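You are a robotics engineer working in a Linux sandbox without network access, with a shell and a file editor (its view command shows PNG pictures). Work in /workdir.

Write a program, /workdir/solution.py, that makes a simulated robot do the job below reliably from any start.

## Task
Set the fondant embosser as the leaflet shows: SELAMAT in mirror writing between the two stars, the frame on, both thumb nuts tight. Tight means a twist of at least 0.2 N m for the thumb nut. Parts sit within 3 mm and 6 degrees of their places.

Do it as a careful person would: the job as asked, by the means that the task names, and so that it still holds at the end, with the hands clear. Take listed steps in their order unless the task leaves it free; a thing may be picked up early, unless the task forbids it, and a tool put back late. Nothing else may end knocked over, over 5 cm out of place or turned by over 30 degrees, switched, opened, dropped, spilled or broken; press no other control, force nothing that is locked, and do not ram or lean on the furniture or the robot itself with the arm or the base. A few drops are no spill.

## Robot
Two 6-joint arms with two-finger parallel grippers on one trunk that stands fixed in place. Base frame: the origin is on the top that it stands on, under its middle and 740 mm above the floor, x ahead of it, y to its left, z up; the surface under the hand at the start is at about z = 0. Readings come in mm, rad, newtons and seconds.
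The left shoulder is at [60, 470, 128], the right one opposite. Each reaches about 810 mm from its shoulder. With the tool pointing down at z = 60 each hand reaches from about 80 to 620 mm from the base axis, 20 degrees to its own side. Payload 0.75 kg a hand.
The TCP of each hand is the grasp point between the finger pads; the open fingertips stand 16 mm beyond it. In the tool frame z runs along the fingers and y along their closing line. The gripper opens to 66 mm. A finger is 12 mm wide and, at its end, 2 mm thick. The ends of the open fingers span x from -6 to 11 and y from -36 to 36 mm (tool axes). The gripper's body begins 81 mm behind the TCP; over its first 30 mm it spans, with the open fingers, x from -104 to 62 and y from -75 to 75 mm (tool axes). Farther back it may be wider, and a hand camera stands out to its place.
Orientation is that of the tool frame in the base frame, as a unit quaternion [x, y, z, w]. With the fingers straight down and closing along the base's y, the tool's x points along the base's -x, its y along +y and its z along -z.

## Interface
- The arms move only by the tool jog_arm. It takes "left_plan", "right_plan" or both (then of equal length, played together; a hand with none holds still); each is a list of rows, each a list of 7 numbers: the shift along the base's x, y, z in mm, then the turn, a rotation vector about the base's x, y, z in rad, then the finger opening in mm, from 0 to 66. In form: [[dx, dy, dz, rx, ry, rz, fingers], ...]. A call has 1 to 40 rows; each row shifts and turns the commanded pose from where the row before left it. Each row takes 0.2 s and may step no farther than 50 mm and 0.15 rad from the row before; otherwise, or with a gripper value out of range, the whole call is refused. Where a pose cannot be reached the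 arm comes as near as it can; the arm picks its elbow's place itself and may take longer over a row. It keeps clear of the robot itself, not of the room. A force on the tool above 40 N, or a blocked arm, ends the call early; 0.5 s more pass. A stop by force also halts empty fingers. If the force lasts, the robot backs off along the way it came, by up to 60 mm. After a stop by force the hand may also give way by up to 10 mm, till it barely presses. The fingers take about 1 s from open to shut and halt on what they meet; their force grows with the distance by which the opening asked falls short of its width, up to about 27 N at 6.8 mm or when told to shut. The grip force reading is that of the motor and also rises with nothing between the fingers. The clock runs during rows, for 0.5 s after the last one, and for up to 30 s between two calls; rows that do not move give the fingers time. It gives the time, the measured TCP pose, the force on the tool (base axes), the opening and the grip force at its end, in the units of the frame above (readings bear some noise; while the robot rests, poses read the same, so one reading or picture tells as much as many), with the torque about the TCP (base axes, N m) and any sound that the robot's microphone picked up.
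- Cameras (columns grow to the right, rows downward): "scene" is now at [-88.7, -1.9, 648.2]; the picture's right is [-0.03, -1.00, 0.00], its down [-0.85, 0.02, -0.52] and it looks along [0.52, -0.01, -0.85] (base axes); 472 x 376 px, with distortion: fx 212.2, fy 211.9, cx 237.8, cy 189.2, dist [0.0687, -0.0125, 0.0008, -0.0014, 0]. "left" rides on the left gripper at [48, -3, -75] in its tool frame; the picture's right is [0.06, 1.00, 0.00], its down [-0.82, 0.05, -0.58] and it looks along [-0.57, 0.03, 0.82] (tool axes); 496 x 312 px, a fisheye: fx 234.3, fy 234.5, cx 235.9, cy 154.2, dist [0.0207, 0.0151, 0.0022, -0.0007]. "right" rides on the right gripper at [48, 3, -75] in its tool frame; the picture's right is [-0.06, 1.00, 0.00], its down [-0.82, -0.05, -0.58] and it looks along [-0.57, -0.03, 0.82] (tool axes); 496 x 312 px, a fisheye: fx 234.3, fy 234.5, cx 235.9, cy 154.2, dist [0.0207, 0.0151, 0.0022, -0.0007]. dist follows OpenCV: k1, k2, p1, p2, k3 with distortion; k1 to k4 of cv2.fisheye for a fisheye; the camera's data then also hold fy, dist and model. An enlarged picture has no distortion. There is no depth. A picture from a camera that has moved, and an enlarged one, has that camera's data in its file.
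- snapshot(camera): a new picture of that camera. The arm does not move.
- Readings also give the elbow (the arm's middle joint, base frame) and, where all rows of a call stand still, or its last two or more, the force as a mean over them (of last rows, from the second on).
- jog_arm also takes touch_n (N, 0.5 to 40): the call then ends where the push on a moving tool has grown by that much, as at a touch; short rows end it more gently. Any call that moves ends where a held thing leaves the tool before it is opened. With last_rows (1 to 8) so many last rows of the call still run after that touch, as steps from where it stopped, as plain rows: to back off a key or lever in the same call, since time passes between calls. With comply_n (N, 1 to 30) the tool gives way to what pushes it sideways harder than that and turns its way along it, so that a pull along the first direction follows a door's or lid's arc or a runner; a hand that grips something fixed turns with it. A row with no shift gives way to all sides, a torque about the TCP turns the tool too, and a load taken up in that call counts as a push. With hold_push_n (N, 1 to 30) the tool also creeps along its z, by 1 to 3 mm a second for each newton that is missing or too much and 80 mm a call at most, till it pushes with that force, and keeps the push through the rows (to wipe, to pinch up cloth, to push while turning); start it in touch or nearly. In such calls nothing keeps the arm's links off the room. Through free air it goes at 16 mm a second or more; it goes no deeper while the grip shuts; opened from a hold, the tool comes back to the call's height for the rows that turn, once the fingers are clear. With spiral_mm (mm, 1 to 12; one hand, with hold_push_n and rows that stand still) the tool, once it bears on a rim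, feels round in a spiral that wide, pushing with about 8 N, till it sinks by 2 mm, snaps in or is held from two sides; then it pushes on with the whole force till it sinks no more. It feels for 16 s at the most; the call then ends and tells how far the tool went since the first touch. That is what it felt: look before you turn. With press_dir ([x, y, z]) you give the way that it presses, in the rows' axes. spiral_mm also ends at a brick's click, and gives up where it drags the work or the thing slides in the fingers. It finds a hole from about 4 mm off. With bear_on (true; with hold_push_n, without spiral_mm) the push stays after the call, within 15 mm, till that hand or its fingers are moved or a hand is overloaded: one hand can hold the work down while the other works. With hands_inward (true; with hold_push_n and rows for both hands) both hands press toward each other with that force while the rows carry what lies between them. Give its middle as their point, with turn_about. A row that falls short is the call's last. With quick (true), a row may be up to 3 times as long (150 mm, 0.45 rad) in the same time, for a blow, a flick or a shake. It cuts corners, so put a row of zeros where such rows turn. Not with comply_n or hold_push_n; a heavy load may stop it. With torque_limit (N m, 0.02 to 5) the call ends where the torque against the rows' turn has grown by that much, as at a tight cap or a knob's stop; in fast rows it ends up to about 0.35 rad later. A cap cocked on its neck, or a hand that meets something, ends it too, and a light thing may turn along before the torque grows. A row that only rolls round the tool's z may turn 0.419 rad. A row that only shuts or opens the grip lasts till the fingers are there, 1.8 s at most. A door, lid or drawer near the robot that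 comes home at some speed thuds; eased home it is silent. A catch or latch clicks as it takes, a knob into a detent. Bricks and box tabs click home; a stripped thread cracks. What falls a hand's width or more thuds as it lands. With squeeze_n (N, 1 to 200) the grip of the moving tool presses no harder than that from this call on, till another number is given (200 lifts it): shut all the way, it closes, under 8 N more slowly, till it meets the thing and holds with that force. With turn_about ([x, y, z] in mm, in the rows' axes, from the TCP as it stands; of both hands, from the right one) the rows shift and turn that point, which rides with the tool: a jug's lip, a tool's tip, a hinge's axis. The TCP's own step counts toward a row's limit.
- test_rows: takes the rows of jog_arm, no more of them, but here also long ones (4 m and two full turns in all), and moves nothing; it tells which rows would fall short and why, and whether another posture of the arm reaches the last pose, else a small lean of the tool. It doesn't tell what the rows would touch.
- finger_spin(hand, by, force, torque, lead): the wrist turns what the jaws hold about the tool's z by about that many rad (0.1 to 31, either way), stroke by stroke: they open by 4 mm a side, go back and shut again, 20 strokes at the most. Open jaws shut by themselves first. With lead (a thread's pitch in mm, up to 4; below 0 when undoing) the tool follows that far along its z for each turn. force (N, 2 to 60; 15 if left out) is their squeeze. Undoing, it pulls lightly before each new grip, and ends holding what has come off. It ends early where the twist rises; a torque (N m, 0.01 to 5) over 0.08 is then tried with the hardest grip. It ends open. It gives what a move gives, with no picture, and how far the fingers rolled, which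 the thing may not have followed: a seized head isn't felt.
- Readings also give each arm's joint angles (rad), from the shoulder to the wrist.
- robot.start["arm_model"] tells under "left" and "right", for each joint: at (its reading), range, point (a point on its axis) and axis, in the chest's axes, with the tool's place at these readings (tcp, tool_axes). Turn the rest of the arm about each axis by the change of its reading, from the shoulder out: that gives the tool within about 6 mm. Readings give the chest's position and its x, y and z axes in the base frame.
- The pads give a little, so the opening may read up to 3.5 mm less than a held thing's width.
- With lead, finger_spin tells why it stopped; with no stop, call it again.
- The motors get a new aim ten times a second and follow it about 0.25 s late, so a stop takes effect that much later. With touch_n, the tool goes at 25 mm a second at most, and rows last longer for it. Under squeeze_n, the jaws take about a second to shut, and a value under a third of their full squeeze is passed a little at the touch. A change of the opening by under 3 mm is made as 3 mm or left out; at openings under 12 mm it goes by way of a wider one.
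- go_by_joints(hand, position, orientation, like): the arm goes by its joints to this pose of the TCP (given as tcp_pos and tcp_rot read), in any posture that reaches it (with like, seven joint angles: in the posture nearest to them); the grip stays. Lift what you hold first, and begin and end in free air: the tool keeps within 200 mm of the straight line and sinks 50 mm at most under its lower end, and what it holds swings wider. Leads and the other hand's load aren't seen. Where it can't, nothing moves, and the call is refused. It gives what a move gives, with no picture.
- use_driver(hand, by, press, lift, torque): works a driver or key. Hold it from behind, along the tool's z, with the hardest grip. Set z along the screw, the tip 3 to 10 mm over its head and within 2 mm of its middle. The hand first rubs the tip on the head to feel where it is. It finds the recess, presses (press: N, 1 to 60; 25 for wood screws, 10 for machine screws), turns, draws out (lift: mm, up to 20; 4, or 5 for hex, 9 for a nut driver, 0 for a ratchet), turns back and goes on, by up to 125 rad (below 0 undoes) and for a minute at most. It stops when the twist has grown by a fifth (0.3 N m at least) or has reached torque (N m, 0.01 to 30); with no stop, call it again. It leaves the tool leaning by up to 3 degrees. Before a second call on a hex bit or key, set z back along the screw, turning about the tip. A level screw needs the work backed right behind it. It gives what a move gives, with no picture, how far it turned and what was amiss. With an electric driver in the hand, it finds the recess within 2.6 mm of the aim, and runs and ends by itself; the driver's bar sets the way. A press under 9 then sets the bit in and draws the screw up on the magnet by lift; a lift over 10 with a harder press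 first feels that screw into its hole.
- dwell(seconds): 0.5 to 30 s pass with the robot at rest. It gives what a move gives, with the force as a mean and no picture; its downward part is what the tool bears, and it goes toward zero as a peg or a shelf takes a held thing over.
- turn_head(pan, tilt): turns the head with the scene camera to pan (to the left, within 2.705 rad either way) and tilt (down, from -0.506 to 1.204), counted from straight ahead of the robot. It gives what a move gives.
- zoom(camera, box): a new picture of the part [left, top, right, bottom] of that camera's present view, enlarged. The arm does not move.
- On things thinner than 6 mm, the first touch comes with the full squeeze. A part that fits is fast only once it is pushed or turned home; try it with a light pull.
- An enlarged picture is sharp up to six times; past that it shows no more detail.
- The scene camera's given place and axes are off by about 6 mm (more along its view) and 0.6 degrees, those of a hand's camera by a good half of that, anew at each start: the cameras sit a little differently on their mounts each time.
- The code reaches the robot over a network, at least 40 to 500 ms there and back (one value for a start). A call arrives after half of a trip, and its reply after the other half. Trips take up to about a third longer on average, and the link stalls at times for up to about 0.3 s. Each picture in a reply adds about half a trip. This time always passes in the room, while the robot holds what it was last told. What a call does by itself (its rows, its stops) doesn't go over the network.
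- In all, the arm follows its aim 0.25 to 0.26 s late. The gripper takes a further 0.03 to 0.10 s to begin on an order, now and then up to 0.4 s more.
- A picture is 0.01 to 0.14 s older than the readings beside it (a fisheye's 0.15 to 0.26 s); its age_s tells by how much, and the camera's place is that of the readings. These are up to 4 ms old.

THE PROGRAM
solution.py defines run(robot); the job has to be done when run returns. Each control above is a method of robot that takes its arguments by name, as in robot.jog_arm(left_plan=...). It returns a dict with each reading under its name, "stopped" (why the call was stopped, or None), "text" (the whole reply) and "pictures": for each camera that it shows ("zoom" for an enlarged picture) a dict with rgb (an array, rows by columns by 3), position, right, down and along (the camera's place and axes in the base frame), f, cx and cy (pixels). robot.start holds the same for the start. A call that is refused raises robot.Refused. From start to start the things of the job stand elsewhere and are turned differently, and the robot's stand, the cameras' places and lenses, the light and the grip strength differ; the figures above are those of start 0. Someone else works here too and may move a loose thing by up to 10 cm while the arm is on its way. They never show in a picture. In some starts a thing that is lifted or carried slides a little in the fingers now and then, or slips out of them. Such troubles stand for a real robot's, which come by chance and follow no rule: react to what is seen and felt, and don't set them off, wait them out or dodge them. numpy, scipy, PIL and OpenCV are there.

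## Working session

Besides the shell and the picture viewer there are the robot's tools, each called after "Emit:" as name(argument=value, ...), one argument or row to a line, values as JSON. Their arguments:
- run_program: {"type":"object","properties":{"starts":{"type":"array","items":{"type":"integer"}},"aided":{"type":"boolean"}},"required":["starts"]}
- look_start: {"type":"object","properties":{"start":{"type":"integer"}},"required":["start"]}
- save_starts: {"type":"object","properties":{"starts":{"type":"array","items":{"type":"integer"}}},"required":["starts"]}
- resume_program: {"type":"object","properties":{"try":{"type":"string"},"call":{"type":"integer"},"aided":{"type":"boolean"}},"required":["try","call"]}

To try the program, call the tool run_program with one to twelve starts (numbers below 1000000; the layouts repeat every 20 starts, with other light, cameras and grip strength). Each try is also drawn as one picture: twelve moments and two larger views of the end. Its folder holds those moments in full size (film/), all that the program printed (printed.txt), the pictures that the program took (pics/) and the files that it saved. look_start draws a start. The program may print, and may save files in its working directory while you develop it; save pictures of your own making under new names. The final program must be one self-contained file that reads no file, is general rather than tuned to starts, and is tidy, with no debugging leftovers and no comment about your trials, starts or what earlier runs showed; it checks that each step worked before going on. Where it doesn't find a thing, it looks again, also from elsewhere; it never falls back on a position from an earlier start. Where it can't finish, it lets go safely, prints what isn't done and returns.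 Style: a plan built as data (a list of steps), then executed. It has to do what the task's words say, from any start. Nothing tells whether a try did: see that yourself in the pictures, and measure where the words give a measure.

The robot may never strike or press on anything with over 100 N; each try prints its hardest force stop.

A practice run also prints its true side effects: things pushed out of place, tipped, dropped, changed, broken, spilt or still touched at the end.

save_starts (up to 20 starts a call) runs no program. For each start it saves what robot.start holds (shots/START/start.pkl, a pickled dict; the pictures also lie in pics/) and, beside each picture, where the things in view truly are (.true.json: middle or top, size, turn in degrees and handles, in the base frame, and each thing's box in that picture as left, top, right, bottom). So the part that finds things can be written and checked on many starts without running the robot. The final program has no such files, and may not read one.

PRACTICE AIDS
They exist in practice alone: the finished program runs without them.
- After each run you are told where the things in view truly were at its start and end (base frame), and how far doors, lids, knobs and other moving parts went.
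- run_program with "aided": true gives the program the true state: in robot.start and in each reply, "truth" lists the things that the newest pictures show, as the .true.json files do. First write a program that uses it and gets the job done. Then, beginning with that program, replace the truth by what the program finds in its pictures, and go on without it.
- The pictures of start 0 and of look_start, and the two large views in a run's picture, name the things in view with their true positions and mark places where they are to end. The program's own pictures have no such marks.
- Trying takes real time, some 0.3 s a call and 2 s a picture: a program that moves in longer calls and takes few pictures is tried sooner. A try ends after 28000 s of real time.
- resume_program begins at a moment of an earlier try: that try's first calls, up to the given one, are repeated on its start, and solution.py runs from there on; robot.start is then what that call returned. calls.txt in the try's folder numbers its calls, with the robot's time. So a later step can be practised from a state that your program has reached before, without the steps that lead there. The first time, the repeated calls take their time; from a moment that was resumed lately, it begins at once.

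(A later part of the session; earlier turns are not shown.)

```bash
cd /workdir && ls runs | tail -15 && ls runs/048_start216* && tail -80 runs/048_start216*/notes.txt | cut -c1-220
```

```text
047_start209
047_start210
047_start211
048_start200
048_start203
048_start204
048_start206
048_start208
048_start210
048_start211
048_start212
048_start213
048_start214
048_start215
048_start216
calls.txt
film
film.png
notes.txt
pics
printed.txt
rec.pkl
solution.py
  roll -1.41 [ 301.22 -229.01   59.84] 25.8 20.6 0.21 [([305.0, -221.0, 49.0], -60.0)]
  roll -1.37 [ 301.12 -228.8    59.84] 25.8 21.2 0.25 [([305.0, -221.0, 49.0], -60.0)]
  roll -1.33 [ 301.12 -228.59   59.84] 26.1 20.6 0.21 [([305.0, -221.0, 49.0], -60.0)]
  roll -1.29 [ 301.32 -228.49   59.84] 26.1 21.1 0.11 [([305.0, -221.0, 49.0], -60.0)]
  roll -1.44 [ 301.22 -229.21   59.84] 39.0 0.1 -0.06 [([305.0, -221.0, 49.0], -60.0)]
  see nut 1043 0.75 [ 0.13  0.02 -0.13  0.1  -0.02  0.  ]
  NUT [ 303.25 -231.67   38.91] [-0.01  0.13  0.06  0.05  0.52 -0.  ]
  settle 0 0.4 [-0.01  0.13  0.06  0.05  0.52 -0.  ]
  roll -1.4 [ 300.92 -228.61   59.84] 25.8 21.0 0.18 [([305.0, -221.0, 49.0], -61.0)]
  roll -1.36 [ 301.02 -228.5    59.84] 25.8 21.2 0.18 [([305.0, -221.0, 49.0], -61.0)]
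  roll -1.32 [ 301.32 -228.7    59.83] 26.1 21.4 0.16 [([305.0, -221.0, 49.0], -61.0)]
  roll -1.28 [ 301.22 -228.4    59.83] 26.1 20.5 0.23 [([305.0, -221.0, 49.0], -61.0)]
  roll -1.24 [ 301.72 -228.29   59.54] 26.1 21.4 0.12 [([305.0, -221.0, 49.0], -61.0)]
  roll -1.2 [ 301.82 -228.28   59.43] 26.1 20.7 0.1 [([305.0, -221.0, 49.0], -61.0)]
  roll -1.16 [ 302.02 -228.47   59.34] 25.8 21.8 0.14 [([305.0, -221.0, 49.0], -61.0)]
  roll -1.12 [ 302.22 -228.46   59.34] 25.8 20.7 0.02 [([305.0, -221.0, 49.0], -61.0)]
  roll -1.09 [ 302.22 -228.96   59.43] 25.5 20.5 0.02 [([305.0, -221.0, 49.0], -61.0)]
  roll -1.05 [ 302.32 -229.05   59.43] 25.5 20.7 0.09 [([305.0, -221.0, 49.0], -61.0)]
  roll -1.01 [ 302.42 -229.05   59.43] 25.5 21.1 0.16 [([305.0, -221.0, 49.0], -61.0)]
  roll -0.97 [ 302.42 -228.94   59.43] 25.5 21.0 0.18 [([305.0, -221.0, 49.0], -61.0)]
  roll -0.93 [ 302.52 -228.94   59.42] 25.5 20.9 0.27 [([305.0, -221.0, 49.0], -62.0)]
  roll -0.89 [ 302.53 -228.74   59.42] 25.5 20.7 0.24 [([305.0, -221.0, 49.0], -62.0)]
  roll -1.04 [ 301.72 -228.27   59.52] 38.7 0.1 -0.03 [([305.0, -221.0, 49.0], -62.0)]
  see nut 1062 0.75 [-0.53  0.11  0.25  0.27 -0.04 -0.  ]
  NUT [ 302.72 -231.56   39.15] [ 0.14 -0.11  0.63 -0.18  0.87  0.  ]
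  settle 0 0.72 [ 0.14 -0.11  0.63 -0.18  0.87  0.  ]
  roll -1.0 [ 302.03 -228.14   59.53] 25.5 21.1 0.16 [([305.0, -221.0, 49.0], -62.0)]
  roll -0.96 [ 302.13 -228.25   59.52] 25.5 20.6 0.22 [([305.0, -221.0, 49.0], -62.0)]
  roll -0.92 [ 302.23 -228.35   59.52] 25.5 21.4 0.26 [([304.0, -221.0, 49.0], -62.0)]
  roll -0.88 [ 302.43 -228.44   59.32] 25.5 20.8 0.27 [([304.0, -221.0, 49.0], -63.0)]
  roll -0.84 [ 302.53 -228.53   59.32] 25.8 21.0 0.2 [([304.0, -221.0, 49.0], -63.0)]
  roll -0.8 [ 302.63 -228.53   59.32] 25.8 21.1 0.22 [([304.0, -221.0, 49.0], -63.0)]
  roll -0.76 [ 302.63 -228.62   59.32] 26.1 20.9 0.19 [([304.0, -221.0, 49.0], -63.0)]
  roll -0.91 [ 301.93 -228.34   59.03] 39.0 0.1 -0.0 [([304.0, -221.0, 49.0], -63.0)]
  see nut 1074 0.73 [ 0.1  -0.2   0.18  0.21 -0.09 -0.  ]
  NUT [ 302.81 -231.76   39.33] [ 0.44 -0.15  1.31 -0.37  0.83  0.  ]
  settle 1 0.83 [ 0.34 -0.06 -0.49 -0.45  0.92  0.01]
  roll -0.87 [ 302.43 -228.35   61.1 ] 25.5 20.8 0.25 [([304.0, -221.0, 49.0], -64.0)]
  roll -0.83 [ 302.53 -228.45   61.1 ] 25.8 20.6 0.24 [([304.0, -221.0, 49.0], -64.0)]
  roll -0.79 [ 302.53 -228.54   61.  ] 25.8 20.9 0.2 [([304.0, -221.0, 49.0], -64.0)]
  roll -0.75 [ 302.63 -228.63   61.  ] 26.1 20.6 0.2 [([304.0, -221.0, 49.0], -64.0)]
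  roll -0.71 [ 302.74 -228.63   61.1 ] 26.1 21.0 0.17 [([304.0, -221.0, 49.0], -64.0)]
  roll -0.86 [ 302.14 -227.84   61.  ] 39.0 0.0 -0.0 [([304.0, -221.0, 49.0], -64.0)]
  see nut 1085 0.74 [-0.18  0.09  0.17  0.11 -0.14 -0.  ]
  NUT [ 302.63 -231.67   39.5 ] [ 0.23 -0.54 -0.5  -0.49  1.17  0.  ]
  settle 2 0.91 [-0.37  0.22 -0.43 -0.77  0.85 -0.01]
  roll -0.83 [ 302.54 -228.58   60.94] 25.8 21.3 0.17 [([304.0, -221.0, 49.0], -65.0)]
  roll -0.79 [ 302.64 -228.78   60.84] 25.8 21.2 0.22 [([304.0, -221.0, 49.0], -65.0)]
  roll -0.75 [ 302.75 -228.87   60.84] 26.1 21.4 0.19 [([304.0, -221.0, 49.0], -65.0)]
  roll -0.71 [ 302.85 -229.06   60.85] 26.1 21.5 0.15 [([304.0, -221.0, 49.0], -65.0)]
  roll -0.67 [ 302.95 -229.16   60.94] 26.1 20.8 0.1 [([304.0, -221.0, 49.0], -65.0)]
  roll -0.63 [ 303.15 -229.45   61.04] 26.1 21.5 0.09 [([304.0, -221.0, 49.0], -65.0)]
  roll -0.6 [ 303.15 -229.45   61.04] 25.8 20.9 0.09 [([304.0, -221.0, 49.0], -65.0)]
  roll -0.56 [ 303.25 -229.54   60.94] 25.8 21.3 0.11 [([304.0, -221.0, 49.0], -65.0)]
  roll -0.52 [ 303.36 -229.53   60.94] 25.5 21.5 0.06 [([304.0, -221.0, 49.0], -65.0)]
  roll -0.48 [ 303.46 -229.43   61.03] 25.5 20.8 0.13 [([304.0, -221.0, 49.0], -65.0)]
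  roll -0.44 [ 303.46 -229.53   61.03] 25.5 20.8 0.16 [([304.0, -221.0, 49.0], -65.0)]
  roll -0.4 [ 303.57 -229.53   61.03] 25.5 20.8 0.18 [([304.0, -221.0, 49.0], -65.0)]
  roll -0.36 [ 303.57 -229.62   61.03] 25.5 20.7 0.27 [([304.0, -221.0, 49.0], -66.0)]
  roll -0.32 [ 303.68 -229.62   61.03] 25.5 21.4 0.2 [([304.0, -221.0, 49.0], -66.0)]
  see nut 1106 0.76 [ 0.18 -0.52  0.26  0.41 -0.24 -0.04]
  see nut 1107 0.8 [ 0.02  0.09 -0.11  0.19 -0.02  0.01]
  bed 1107 0.77 [ 1.23  0.18 -0.23  0.21  0.5   0.05]
  NUT END [-0.02  0.16  0.41  1.53  1.43  0.  ]
STEP survey the finished embosser 1107 2386.9
CALL 1109 snapshot {'camera': 'scene'} taken
bed 0.77 [300.49 -93.7   13.62   0.11  -0.08   1.16]
frame 0.68 [300.28 -93.12  35.63   0.23  -9.13   1.15]
  seat nut True 0.81 [  0.36  -0.08  -0.67  -0.06  -0.94 -61.  ]
  seat nut True 0.8 [ -0.23   0.27  -0.82   2.07  -0.69 119.59]
  seat * True 0.78 [ 0.15 -0.59 -0.1   0.31 -0.17  0.01]
  seat T True 0.8 [-0.67 -0.61  0.47 -0.1  -0.03 -0.22]
  seat A True 0.74 [-0.4  -0.3  -0.    0.3  -0.36  0.07]
  seat M True 0.72 [-0.3  -0.51  0.17 -1.21 -0.02 -0.5 ]
  seat A True 0.78 [-0.47 -0.25  0.08  0.03 -0.4   0.22]
  seat L True 0.78 [-0.61  0.16  0.16  0.84 -0.44 -0.09]
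  seat E True 0.75 [-0.69 -0.04  0.36 -0.76 -0.28  0.27]
  seat S True 0.79 [  -0.69    0.73    0.31    0.53   -0.04 -179.83]
  seat * True 0.78 [  -0.48    0.46    0.08    0.12   -0.22 -179.94]
STEP free_hands both hands 1130 2394.0
```

```bash
cd /workdir && cp -r src src_bak_048 && cat src/g_job.py
```

```text
# ---------------------------------------------------------------- the job

HANDS_FREE, FIRST_LOOK = ("free_hands", "both hands"), ("survey", "the parts")
PLAN = [
    HANDS_FREE,
    FIRST_LOOK,
    ("calibrate", "left"),
    ("calibrate", "right"),
    *[("seat", seat) for seat in TILE_SEATS],
    ("survey", "the row of tiles"),
    ("seat", FRAME_SEAT),
    *[(verb, seat) for seat in NUT_SEATS for verb in ("seat", "tighten")],
    ("survey", "the finished embosser"),
]
PATIENCE = 24
STROKE_END, TWIST_WANTED, TWIST_ENOUGH = 2.7, 0.35, 0.255
OVERTURNED_NUT = pose(turn(np.pi * X), (0, 0, NUT_TOP + COLLAR))


def name_of(step):
    return f"{step[0]} {getattr(step[1], 'name', step[1])}"


class Job:
    def __init__(self, robot):
        self.robot, self.arms = robot, {side: Arm(robot, side) for side in ("left", "right")}
        self.world = World([arm.pivots[0] for arm in self.arms.values()])
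        self.surveyor = Surveyor(robot, self.world)
        self.out, self.finished, self.effort = list(self.arms.values()), set(), collections.Counter()
        self.load = self.grip = self.spare = None
        self.misses, self.twists = 0, collections.Counter()

    def open_steps(self):
        """A part counts as seated only for as long as it is seen to be."""
        return [step for step in PLAN if (self.world.at_seat(step[1]) is None if step[0] == "seat"
                                          else name_of(step) not in self.finished)]

    def next_step(self):
        """The first open step, till patience with it runs out. Only a nut that won't tighten holds nothing up."""
        for step in self.open_steps():
            if self.effort[name_of(step)] < PATIENCE:
                return step
            if step[0] != "tighten":
                break
        return None

    def do(self, step):
        """After a step that fails, the hands are freed and everything is found anew."""
        name = name_of(step)
        note("STEP", name, SPY[0].n, SPY[0].time)  # DBG
        try:
            getattr(self, step[0])(step[1])
            self.finished.add(name)
            self.effort[name] = self.effort[name] + 1 if step[0] == "seat" else 0
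        except (Trouble, self.robot.Refused, ValueError, LookupError, cv2.error) as trouble:
            print(f"{name}: {trouble}")
            note("TROUBLE", trouble, "" if isinstance(trouble, Trouble) else __import__("traceback").format_exc())  # DBG
            for arm in self.out:
                arm.mishaps.append(arm.tool_at(arm.aim))
            self.effort[name] += 3
            self.finished -= {name_of(HANDS_FREE), name_of(FIRST_LOOK)}

    # the steps of the plan

    def free_hands(self, _):
        """Sets down whatever is still held, and parks the arms."""
        for arm in self.out:
            if self.load is not None and arm.holding:
                self.set_aside(arm)
        self.load = None
        self.park()

    def survey(self, _):
        self.park()
        self.surveyor.survey()

    def calibrate(self, side):
        """Shows the hand's camera its own fingertips, and the bed from three sides."""
        arm, way = self.arms[side], 1 if side == "left" else -1
        self.park(but=arm)
        arm.opening, found = 38.0, False
        for x, y, z, yaw in ((0, 120, 190, -way), (-60, 90, 140, 0), (0, 70, 110, way), (-20, 150, 120, -way)):
            arm.goto(self.world.bed @ flat(x, way * y, z, yaw * np.pi / 2) @ pose(DOWN))
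            view = arm.look()
            if not found:
                found, view = arm.find_fingertips(view), None
            if found:
                self.see_bed(arm, view or arm.look())
        if not found:
            raise Trouble("the camera doesn't show the fingertips")

    def seat(self, seat):
        """Takes the part one leg nearer to its seat. A part that is in the way or can't be read is stood up first."""
        world = self.world
        thing, goal = world.next_part(seat), world.bed @ seat.pose
        if thing is None:
            return self.look_round(goal[:3, 3])
        if thing.doubt is not SURE and world.over_bed(*thing.pose[:2, 3]):
            return self.inspect(thing)
        if world.clamped(thing):
            raise Trouble("the part is clamped out of its place")
        leg = first_leg(world, self.arms.values(), thing, goal if thing.kind == seat.kind else None)
        if leg is None and thing.doubt is not SURE:
            return self.inspect(thing)
        if leg is None:
            raise Trouble("no hand can bring the part")
        note("leg", thing.kind, leg.arm.side, leg.last, thing.pose[:3, 3], "tilt", np.degrees(tilt_of(thing.pose)), leg.end[:3, 3], "lean", np.degrees(np.arccos(-leg.grasp.pose[2, 2])), leg.grasp.width)  # DBG
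        thing.pose = leg.start
        if not self.pick(leg.arm, thing, leg.grasp):
            return
        if not leg.last:
            return self.put_down(leg.arm, leg.end)
        self.finished.discard(name_of(("tighten", seat)))
        self.twists[seat.name] = 0
        self.insert(leg.arm, seat, inv(world.bed) @ leg.end)
        self.let_go(leg.arm)
        leg.arm.lower(-5)
        self.see_on_bed(leg.arm, thing, spread(1.5, 3, 0.02, 0.02))
        note("  SEATED", offset_from(goal, thing))  # DBG

    def tighten(self, seat):
        """Runs the nut down, pulls it tight, and sees that it bears on the frame.

        The twist that the wrist feels includes some 0.04 N m of its own friction. Where the fingers slip first, each
        new grip takes the nut a little farther, so less is asked from pull to pull.
        """
        nut = self.world.at_seat(seat)
        arm = self.nearest_arm(nut)
        if norm(arm.tool[:3, 3] - nut.pose[:3, 3]) > 30 and not self.inspect(nut):
            raise Trouble("the nut is gone")
        if self.twists[seat.name] < TWIST_ENOUGH and any(self.run_down(arm, nut) for _ in range(12)):
            for wanted in np.linspace(TWIST_WANTED, TWIST_ENOUGH, 7):
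                self.twists[seat.name] = max(self.twists[seat.name], self.pull_tight(arm, nut))
                if self.twists[seat.name] > wanted:
                    break
        if not self.inspect(nut) or offset_from(self.world.bed @ seat.pose, nut)[2] > 2.5:
            self.twists[seat.name] = 0
        note("  NUT END", offset_from(self.world.bed @ seat.pose, nut))  # DBG
        if self.twists[seat.name] < TWIST_ENOUGH:
            raise Trouble("the nut is not tight on the frame")

    # looking with a hand

    def look_here(self, arm):
        """Seeks what is lacking with the hand's camera, where it is; tells whether anything was found."""
        view, before = arm.look().behind([], arm.fingers()), len(self.world.things)
        record("handview", SPY[0].n, view.camera, cv2.imencode(".png", view.covered)[1], self.world.board, self.world.bed, self.world.leaflet, [(t.kind, t.pose) for t in self.world.things], SPY[0].truth)  # DBG
        self.surveyor.take_in_wood(view)
        self.surveyor.search(view, 1.1)
        if self.world.lacking()["frame"]:
            self.surveyor.find_frame(arm.look(FIELD).behind([], arm.fingers()), 1.28)
        return len(self.world.things) > before

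    def look_round(self, near):
        """Seeks what is lacking with the hands' cameras, looking across the table, first near this place."""
        stands = [(arm, np.array([x, np.sign(arm.pivots[0][1]) * 190, 170]), way)
                  for arm in self.arms.values() for x in (240, 400) for way in (-1, 1)]
        for arm, at, way in sorted(stands, key=lambda stand: norm(stand[1] + 130 * stand[2] * Y - near)):
            self.park(but=arm)
            self.travel(arm, flat(*at, way * np.pi / 2) @ pose(DOWN), 66)
            if self.look_here(arm):
                return
        raise Trouble("the part is nowhere to be seen")

    def first_sight(self, arm, thing):
        """Makes sure of a thing from above it. If it isn't there as expected, it is sought, by turns: from here and
        then with the scene camera, or with both hands from elsewhere."""
        at, view = thing.pose[:3, 3], self.look_at(arm, thing)
        try:
            self.see(arm, thing, thing.doubt + arm.doubt(at), view, [OVERTURNED_NUT] * (thing.kind == "nut"))
        except Trouble:
            self.world.things.remove(thing)
            self.misses += 1
            if thing.kind == "frame" or self.misses % 2 and not self.look_here(arm):
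                raise
            if not self.misses % 2:
                self.look_round(at)
            return False
        if thing.kind in TILES:
            reading, clear = view.behind([], arm.fingers()).read_glyph(thing.pose, SURE)
            note("  read", reading.kind, clear)  # DBG
            if clear and (reading.kind != thing.kind or norm(offset_from(reading.pose, thing)[3:]) > 1):
                self.world.rename(thing, reading.kind)
                thing.pose = reading.pose
                self.see(arm, thing, SURE, view)
        return True

    def inspect(self, thing):
        """Takes a close look at how a part lies; tells whether it is there."""
        arm, at = self.nearest_arm(thing), thing.pose[:3, 3]
        self.park(but=arm)
        inward = -np.sign(arm.pivots[0][1]) * np.pi / 2
        self.travel(arm, flat(*at[:2], CLEAR_HEIGHT + 5, yaw_of(self.world.bed) + inward) @ pose(DOWN), 50)
        if not self.first_sight(arm, thing):
            return False
        if self.world.over_bed(*thing.pose[:2, 3]):
            self.see_on_bed(arm, thing, SURE)
        thing.doubt = SURE
        return True

    def see_bed(self, arm, view):
        """The bed's pose as this hand has it; the sight also mends what is known of the arm's fault."""
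        bed, (shape, parts) = self.world.bed, self.world.bed_now()
        view = view.behind(self.world.blocks(*parts), arm.fingers())
        fit = view.fit(shape, bed, arm.doubt(bed[:3, 3]), 2 if arm.sights else 10)
        note("  bed", SPY[0].n, fit.share, step_between(arm.tool, bed @ inv(fit.pose) @ arm.tool))  # DBG
        if fit.share < (0.5 if len(arm.sights) > 3 else 0.6):
            raise Trouble("the bed is not where it was")
        seen = inv(arm.tool) @ fit.pose
        arm.learn(fit, bed)
        if len(arm.sights) > 3:
            self.world.move_bed(arm.tool @ seen)
        return arm.tool @ seen

    def look_at(self, arm, thing):
        return arm.look(apply(thing.pose, corners(np.add(thing.shape.bounds, [[-20], [20]]))))

    def see(self, arm, thing, cov, view=None, other_ways=()):
        """Mends the thing's pose from a picture of the hand's camera; it may also lie in one of the other ways."""
        view = (view or self.look_at(arm, thing)).behind(self.world.covers(thing), arm.fingers())
        fits = [view.fit(thing.shape, thing.pose @ way, cov) for way in (np.eye(4), *other_ways)]
        fit = max(fits, key=lambda fit: fit.share)
        note("  see", thing.kind, SPY[0].n, fit.share, step_between(thing.pose, fit.pose))  # DBG
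        if fit.share < (0.53 if thing.kind == "nut" else 0.58):
            raise Trouble("the part is not where it was")
        thing.pose = fit.pose

    def see_on_bed(self, arm, thing, cov):
        """Measures the thing against the bed, both in one picture, and gives its pose as this hand has it."""
        view = arm.look()
        self.see(arm, thing, cov, view)
        from_hand = inv(arm.tool) @ thing.pose
        bed = self.see_bed(arm, view)
        thing.pose = self.world.bed @ inv(bed) @ arm.tool @ from_hand
        return arm.tool @ from_hand

    def see_load(self, arm):
        """Measures how the load sits in the fingers, and gives the picture. Taken askew, it may have turned square."""
        if not arm.holding:
            raise Trouble("the part has slipped out of the fingers")
        view, askew = arm.look(), squaring(self.grip, Y)
        square = inv(self.grip) @ pose(turn(askew), 12 * Z) @ raised(self.grip, -12)
        self.load.pose = arm.tool @ self.grip
        self.see(arm, self.load, spread(2.5, 2.5, 0.04, 0.02), view, [square] * (norm(askew) > 0.15))
        self.grip = inv(arm.tool) @ self.load.pose
        return view

    # moving

    def nearest_arm(self, thing):
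        return min(self.arms.values(), key=lambda arm: norm(arm.pivots[0] - thing.pose[:3, 3]))

    def park(self, but=None):
        for arm in self.out:
            if arm is not but:
                self.travel(arm, flat(300, np.sign(arm.pivots[0][1]) * 390, 300) @ pose(DOWN), 66)
        self.out = [but] if but else []

    def travel(self, arm, end, opening=None):
        """Goes up, across and down to the pose. The fingers change only up there, and the hand turns only away from
        the leaflet and the trunk."""
        if arm.tool[2, 3] < CLEAR_HEIGHT - 10:
            arm.goto(moved(arm.tool, 20 * way_out(arm.tool)), aloft(arm.tool))
        if opening is not None:
            arm.opening = float(opening)
        high = [arm.tool, end if end[2, 3] >= CLEAR_HEIGHT else aloft(end)]
        farthest = 340 if self.load is not None and self.load.kind == "frame" else 420
        inner = [moved(T, (np.clip(T[0, 3], 200, farthest) - T[0, 3],)) for T in high]
        stops = high[:1]
        for T in (*inner, high[1], end):
            if T is end or norm(step_between(stops[-1], T)) > 3 and arm.joints_for(T) is not None:
                stops.append(T)
        arm.goto(*stops[1:])

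    def pick(self, arm, thing, grasp):
        """Looks at the thing from above and from close by, then grips it, unless it lies otherwise than planned."""
        self.park(but=arm)
        planned, kind, was_sure = thing.pose, thing.kind, thing.doubt is SURE
        self.travel(arm, aloft(planned @ grasp.pose), grasp.width + SPARE_OPENING)
        if not self.first_sight(arm, thing):
            return False
        thing.doubt, change = SURE, step_between(planned, thing.pose)
        if norm(change[3:]) > 0.15 or norm(change[:3]) > 7 and not was_sure or thing.kind != kind:
            return False
        tool = thing.pose @ grasp.pose
        arm.goto(moved(tool, 26 * way_out(tool)), stride=25)
        self.see(arm, thing, SURE)
        tool = thing.pose @ grasp.pose
        arm.settle(moved(tool, 22 * way_out(tool)), np.eye(4), (1.2, 3, 0.025, 0.025), tries=3)
        arm.goto(moved(tool, 1.5 * way_out(tool)), stride=10)
        arm.settle(tool, np.eye(4), (1.3, 1.0, 0.02, 0.03), tries=6)
        self.spare = arm.opening
        arm.grip(0)
        note("  width", arm.width)  # DBG
        if not -4.5 < arm.width - grasp.width < 2:
            arm.grip(self.spare)
            raise Trouble("the fingers missed the part")
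        self.load, self.grip, self.misses = thing, inv(arm.tool) @ thing.pose, 0
        self.grip[1, 3] = inv(grasp.pose)[1, 3]
        return True

    def let_go(self, arm):
        self.load.pose = arm.tool @ self.grip
        arm.grip(self.spare)
        self.load = None

    def put_down(self, arm, end):
        thing = self.load
        self.travel(arm, raised(end, 22) @ inv(self.grip))
        self.see_load(arm)
        arm.goto(raised(end, 4) @ inv(self.grip), stride=10)
        arm.settle(end, self.grip, (2.5, 1.5, 0.03, 0.06), above=3, tries=3)
        arm.lower((arm.tool @ self.grip)[2, 3] - end[2, 3] + 2)
        self.let_go(arm)
        thing.pose = fallen(thing.kind, thing.pose, sole(thing.kind, end))
        arm.goto(moved(arm.tool, 20 * way_out(arm.tool)), aloft(arm.tool), stride=25)
        self.see(arm, thing, spread(3, 1.5, 0.01, 0.05))

    def set_aside(self, arm):
        """Lowers the load, as it hangs, onto a free place, or failing that onto what lies below, and lets go."""
        T = arm.tool @ self.grip
        lowest = np.r_[T[:2, 3], sole(self.load.kind, T)]
        ends = [moved(arm.tool, spot + 10 * Z - lowest) for spot in self.world.free_spots(self.load, [arm])]
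        ends = [end for end in ends if arm.joints_for(end) is not None]
        if ends and not self.effort[name_of(HANDS_FREE)]:
            self.travel(arm, ends[-1])
            arm.lower(12)
        else:
            arm.touch_down()
        self.let_go(arm)

    def insert(self, arm, seat, place):
        """Lines the load up with its seat, both seen in one picture, and lowers it lightly till it is home.
        Lower down the load is partly hidden, so there it is always sought from how it was held higher up.
        Fingertips that stand out below it meet the bed first, so then it is let go that much short."""
        foot, plain_grip = corners(self.load.shape.bounds)[::2], self.grip
        self.travel(arm, raised(self.world.bed @ place, seat.rim + seat.hover) @ inv(self.grip))
        for _ in range(14):
            self.grip = plain_grip
            goal = self.see_bed(arm, self.see_load(arm)) @ place
            held = arm.tool @ self.grip
            height, highest = held[2, 3] - goal[2, 3], apply(inv(goal) @ held, foot)[:, 2].max()
            short = max(0, PLATE_TOP - apply(place @ inv(plain_grip), 16 * Z)[2])
            note("  OFF", step_between(goal, held), highest)  # DBG
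            if height < seat.home + short:
                return
            if height > seat.rim + 10:
                plain_grip = self.grip
                arm.goto(raised(goal, seat.rim + 5) @ inv(self.grip), stride=10)
            elif highest > seat.rim - 0.5:
                if height < seat.rim + 2:
                    arm.lower(height - seat.rim - 4)
                arm.settle(raised(goal, seat.rim), self.grip, seat.slack, above=4, tries=6)
                arm.lower((arm.tool @ self.grip)[2, 3] - goal[2, 3] - seat.rim + 5)
            elif highest > max(14, height + 4):
                arm.goto(raised(goal, 19) @ inv(self.grip), stride=5, free=False)
            elif height > 12:
                arm.wiggle_to(raised(goal, 8) @ inv(self.grip))
            elif height > 5 + short:
                arm.goto(raised(goal, short - 1) @ inv(self.grip), stride=5, free=False)
            else:
                arm.lower(height - short + 2)
        raise Trouble("the part doesn't go home")

    # turning a nut

    def take_nut(self, arm, nut, angle, aside):
        """Rolls the open hand to this angle, and shuts it on the nut with the wrist's axis so far aside of it."""
        arm.opening = 39.0
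        arm.relax()
        arm.roll(angle)
        self.see(arm, nut, spread(2, 2, 0.01, 0.001), arm.look())
        grasp = pose(DOWN, (aside, 0, NUT_TOP + 1))
        tool = flat(*nut.pose[:3, 3], yaw_of(arm.tool @ inv(grasp))) @ grasp
        note("  NUT", nut.pose[:3, 3], step_between(arm.tool, tool))  # DBG
        if norm(arm.tool[:3, 3] - tool[:3, 3]) > 8:
            arm.goto(raised(tool, 2), stride=10)
        arm.settle(tool, np.eye(4), (0.8, 1.2, 0.025, 0.05), tries=5)
        arm.grip(0)

    def run_down(self, arm, nut):
        """One stroke, as far as the wrist goes; tells whether the nut came to a stop.
        The open fingers wind back above the nut, where they catch on neither it nor the tiles."""
        arm.lower(arm.tool[2, 3] - nut.pose[2, 3] - NUT_TOP - 21)
        self.take_nut(arm, nut, -STROKE_END, 0)
        arm.lower(1)
        stopped = arm.roll(STROKE_END, 40, torque_limit=0.15)
        arm.grip(39)
        return stopped

    def pull_tight(self, arm, nut):
        """A short turn with the middle of the pads, which grips best; gives the twist that it reached."""
        self.take_nut(arm, nut, np.clip(arm.rolled - 0.15, -STROKE_END, STROKE_END - 0.4), 3.3)
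        twist = arm.twist_home(TWIST_WANTED)
        arm.grip(39)
        return twist


def run(robot):
    job = Job(robot)
    while step := job.next_step():
        job.do(step)
    job.do(HANDS_FREE)
    undone = [name_of(step) for step in job.open_steps()]
    print(f"Not done: {'; '.join(undone)}" if undone else "The embosser is set.")
```

```bash
cd /workdir && for s in 216 214 200 206 208; do echo == $s; grep -nE "^STEP|^bed |DROP|TROUBLE" runs/048_start$s/notes.txt | cut -c1-110 | awk '/survey|bed|DROP|TROUBLE|tighten|frame/' | head -50; done
```

```text
== 216
2:STEP survey the parts 2 7.7
6:bed 0.8 [303.68 -95.33  13.97   0.04  -0.02   0.13]
7:bed 0.81 [303.71 -95.35  13.98   0.04  -0.02   0.12]
265:STEP survey the row of tiles 325 725.6
267:bed 0.75 [303.74 -95.46  13.77   0.08  -0.08   0.16]
282:STEP seat the frame 349 733.6
289:TESTDROP the frame 360 [313.98 -96.66  94.93]
290:TROUBLE the part has slipped out of the fingers 
292:STEP survey the parts 364 790.8
294:bed 0.67 [303.69 -95.49  13.66   0.09  -0.03   0.11]
309:STEP seat the frame 386 790.8
316:TESTDROP the frame 398 [297.36 -96.6   94.95]
317:TROUBLE the part has slipped out of the fingers 
319:STEP survey the parts 402 849.8
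321:bed 0.49 [304.31 -95.41  13.65   0.05   0.24   0.16]
336:STEP seat the frame 424 849.8
340:STEP seat the frame 427 877.6
347:TESTDROP the frame 436 [309.31 -95.94  92.16]
348:TROUBLE the part has slipped out of the fingers 
350:STEP survey the parts 440 911.5
352:bed 0.67 [303.71 -95.45  13.55   0.09  -0.01   0.15]
367:STEP seat the frame 462 911.5
410:TESTDROP the left thumb nut 520 [234.98  13.53  95.34]
411:TROUBLE the part has slipped out of the fingers 
413:STEP survey the parts 524 1083.7
415:bed 0.74 [303.72 -95.28  14.03   0.11  -0.02   0.18]
473:STEP tighten the left thumb nut 607 1274.8
617:TESTDROP the right thumb nut 831 [ 325.56 -256.88   88.48]
618:TROUBLE the part has slipped out of the fingers 
620:STEP survey the parts 835 1798.5
622:bed 0.76 [300.62 -93.72  13.72   0.09  -0.07   1.27]
663:STEP tighten the right thumb nut 902 1921.8
796:STEP survey the finished embosser 1107 2386.9
798:bed 0.77 [300.49 -93.7   13.62   0.11  -0.08   1.16]
== 214
2:STEP survey the parts 2 7.4
6:bed 0.8 [300.43 -43.    13.65   0.03   0.01  -0.26]
7:bed 0.8 [300.65 -43.06  13.8    0.03   0.02  -0.32]
251:STEP survey the row of tiles 300 600.9
253:bed 0.73 [300.54 -42.99  13.87   0.03  -0.03  -0.3 ]
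268:STEP seat the frame 318 608.3
275:TESTDROP the frame 331 [319.81 -42.82  94.53]
276:TROUBLE the part has slipped out of the fingers 
278:STEP survey the parts 335 658.8
280:bed 0.73 [300.42 -43.03  13.69   0.02   0.04  -0.31]
295:STEP seat the frame 351 658.8
302:TESTDROP the frame 363 [344.11 -42.16  90.84]
303:TROUBLE the part has slipped out of the fingers 
305:STEP survey the parts 367 706.6
307:bed 0.66 [300.56 -43.    13.79   0.03  -0.07  -0.3 ]
322:STEP seat the frame 383 706.6
329:TESTDROP the frame 393 [365.38 -43.16  92.66]
330:TROUBLE the part has slipped out of the fingers 
332:STEP survey the parts 397 752.9
334:bed 0.74 [300.48 -43.03  13.78   0.03  -0.07  -0.3 ]
349:STEP seat the frame 413 752.9
359:STEP seat the frame 429 795.3
403:TESTDROP the left thumb nut 497 [255.11  48.69  93.52]
404:TROUBLE the part has slipped out of the fingers 
406:STEP survey the parts 501 956.4
408:bed 0.75 [300.19 -43.25  14.13  -0.08  -0.03  -0.45]
466:STEP tighten the left thumb nut 576 1132.0
598:TESTDROP the right thumb nut 772 [ 381.14 -270.     90.71]
599:TROUBLE the part has slipped out of the fingers 
601:STEP survey the parts 776 1554.7
603:bed 0.76 [298.72 -42.37  14.14  -0.08  -0.08   0.12]
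664:STEP tighten the right thumb nut 865 1751.6
761:STEP survey the finished embosser 1028 2097.5
763:bed 0.77 [298.67 -42.36  13.81  -0.01  -0.1    0.05]
== 200
2:STEP survey the parts 2 7.0
6:bed 0.81 [304.45 -26.74  13.73   0.04   0.02   0.64]
7:bed 0.81 [304.62 -26.76  13.87   0.03   0.03   0.61]
247:STEP survey the row of tiles 295 557.1
249:bed 0.74 [304.59 -26.85  13.73   0.09  -0.04   0.7 ]
264:STEP seat the frame 313 564.1
271:TESTDROP the frame 325 [380.71 -23.11  92.15]
272:TROUBLE the part has slipped out of the fingers 
274:STEP survey the parts 329 614.9
276:bed 0.74 [304.6  -26.85  13.72   0.09  -0.04   0.7 ]
291:STEP seat the frame 345 614.9
301:STEP seat the frame 363 658.0
308:TESTDROP the frame 372 [339.84 -28.33  84.17]
309:TROUBLE the part has slipped out of the fingers 
311:STEP survey the parts 376 685.5
313:bed 0.61 [304.24 -26.83  13.58   0.08   0.02   0.8 ]
328:STEP seat the frame 392 685.5
335:TESTDROP the frame 404 [376.4  -25.95  91.15]
336:TROUBLE the part has slipped out of the fingers 
338:STEP survey the parts 408 735.3
340:bed 0.74 [304.56 -26.84  13.7    0.08  -0.07   0.67]
355:STEP seat the frame 424 735.3
365:STEP seat the frame 440 781.6
405:TESTDROP the left thumb nut 497 [286.19  92.49  93.04]
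406:TROUBLE the part has slipped out of the fingers 
408:STEP survey the parts 501 902.4
410:bed 0.75 [304.4  -26.78  13.88   0.06  -0.02   0.64]
452:STEP tighten the left thumb nut 546 969.4
544:TESTDROP the right thumb nut 701 [ 363.31 -225.43   89.26]
545:TROUBLE the part has slipped out of the fingers 
547:STEP survey the parts 705 1301.4
549:bed 0.76 [302.21 -25.67  13.76   0.05  -0.06   1.52]
600:STEP tighten the right thumb nut 786 1451.4
672:STEP survey the finished embosser 912 1719.3
674:bed 0.77 [301.99 -25.9   13.62   0.06  -0.08   1.39]
== 206
2:STEP survey the parts 2 7.2
6:bed 0.8 [305.73 -32.51  13.8    0.04  -0.01  -0.14]
7:bed 0.8 [305.83 -32.54  13.91   0.04  -0.01  -0.15]
292:STEP survey the row of tiles 359 682.7
294:bed 0.75 [305.81 -32.55  13.84   0.02  -0.03  -0.18]
309:STEP seat the frame 380 689.5
316:TESTDROP the frame 390 [308.5  -28.92  93.41]
317:TROUBLE the part has slipped out of the fingers 
319:STEP survey the parts 394 730.0
321:bed 0.63 [305.75 -32.54  13.78   0.01  -0.02  -0.15]
336:STEP seat the frame 413 730.0
340:STEP seat the frame 416 742.5
347:TESTDROP the frame 429 [315.79 -31.8   95.38]
348:TROUBLE the part has slipped out of the fingers 
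350:STEP survey the parts 433 775.9
352:bed 0.62 [305.63 -32.53  13.65  -0.01   0.09  -0.16]
367:STEP seat the frame 452 775.9
371:STEP seat the frame 455 789.4
378:TESTDROP the frame 468 [348.83 -34.48  92.46]
379:TROUBLE the part has slipped out of the fingers 
381:STEP survey the parts 472 829.3
383:bed 0.65 [305.56 -32.58  13.57   0.     0.16  -0.24]
398:STEP seat the frame 491 829.3
441:TESTDROP the left thumb nut 547 [240.58  24.81  93.97]
442:TROUBLE the part has slipped out of the fingers 
444:STEP survey the parts 551 955.6
446:bed 0.75 [305.23 -32.7   14.07  -0.11  -0.06  -0.23]
504:STEP tighten the left thumb nut 621 1070.7
631:TESTDROP the right thumb nut 827 [ 375.35 -246.35   90.38]
632:TROUBLE the part has slipped out of the fingers 
634:STEP survey the parts 831 1476.7
636:bed 0.76 [303.44 -32.15  14.13  -0.12  -0.06   0.48]
670:TROUBLE the part is not where it was 
672:STEP survey the parts 891 1584.4
674:bed 0.76 [303.45 -32.14  14.13  -0.12  -0.06   0.48]
718:STEP tighten the right thumb nut 958 1679.4
804:STEP survey the finished embosser 1116 1997.8
806:bed 0.77 [302.99 -32.75  13.83  -0.06  -0.08   0.25]
== 208
2:STEP survey the parts 2 7.0
6:bed 0.8 [302.13 -24.4   13.76   0.04  -0.02   0.25]
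7:bed 0.8 [302.24 -24.42  13.88   0.04  -0.02   0.25]
137:TROUBLE the part is not where it was 
139:STEP survey the parts 163 316.3
141:bed 0.8 [302.1  -24.32  14.05   0.02  -0.02   0.26]
302:STEP survey the row of tiles 357 647.1
304:bed 0.74 [302.17 -24.42  13.85   0.08  -0.07   0.26]
319:STEP seat the frame 378 653.9
326:TESTDROP the frame 393 [353.77 -24.12  89.84]
327:TROUBLE the part has slipped out of the fingers 
329:STEP survey the parts 397 703.0
331:bed 0.72 [302.21 -24.42  13.94   0.07  -0.14   0.28]
346:STEP seat the frame 416 703.0
353:TESTDROP the frame 428 [384.31 -22.68  90.31]
354:TROUBLE the part has slipped out of the fingers 
356:STEP survey the parts 432 747.4
358:bed 0.74 [302.22 -24.42  13.91   0.08  -0.14   0.25]
373:STEP seat the frame 451 747.4
383:STEP seat the frame 468 788.4
390:TESTDROP the frame 480 [340.01 -22.97  92.62]
391:TROUBLE the part has slipped out of the fingers 
393:STEP survey the parts 484 826.4
395:bed 0.72 [302.25 -24.48  13.71   0.09  -0.09   0.29]
410:STEP seat the frame 503 826.4
453:TESTDROP the left thumb nut 564 [236.12  34.55  94.37]
454:TROUBLE the part has slipped out of the fingers 
456:STEP survey the parts 568 968.6
458:bed 0.75 [302.08 -24.49  13.82   0.06  -0.06   0.27]
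496:STEP tighten the left thumb nut 613 1019.9
615:TESTDROP the right thumb nut 796 [ 332.36 -198.2    90.22]
616:TROUBLE the part has slipped out of the fingers 
618:STEP survey the parts 800 1389.5
620:bed 0.75 [301.03 -23.97  13.69   0.05  -0.1    0.63]
687:STEP tighten the right thumb nut 903 1587.0
796:STEP survey the finished embosser 1074 1918.4
798:bed 0.76 [300.43 -24.79  13.58   0.05  -0.11   0.32]
```

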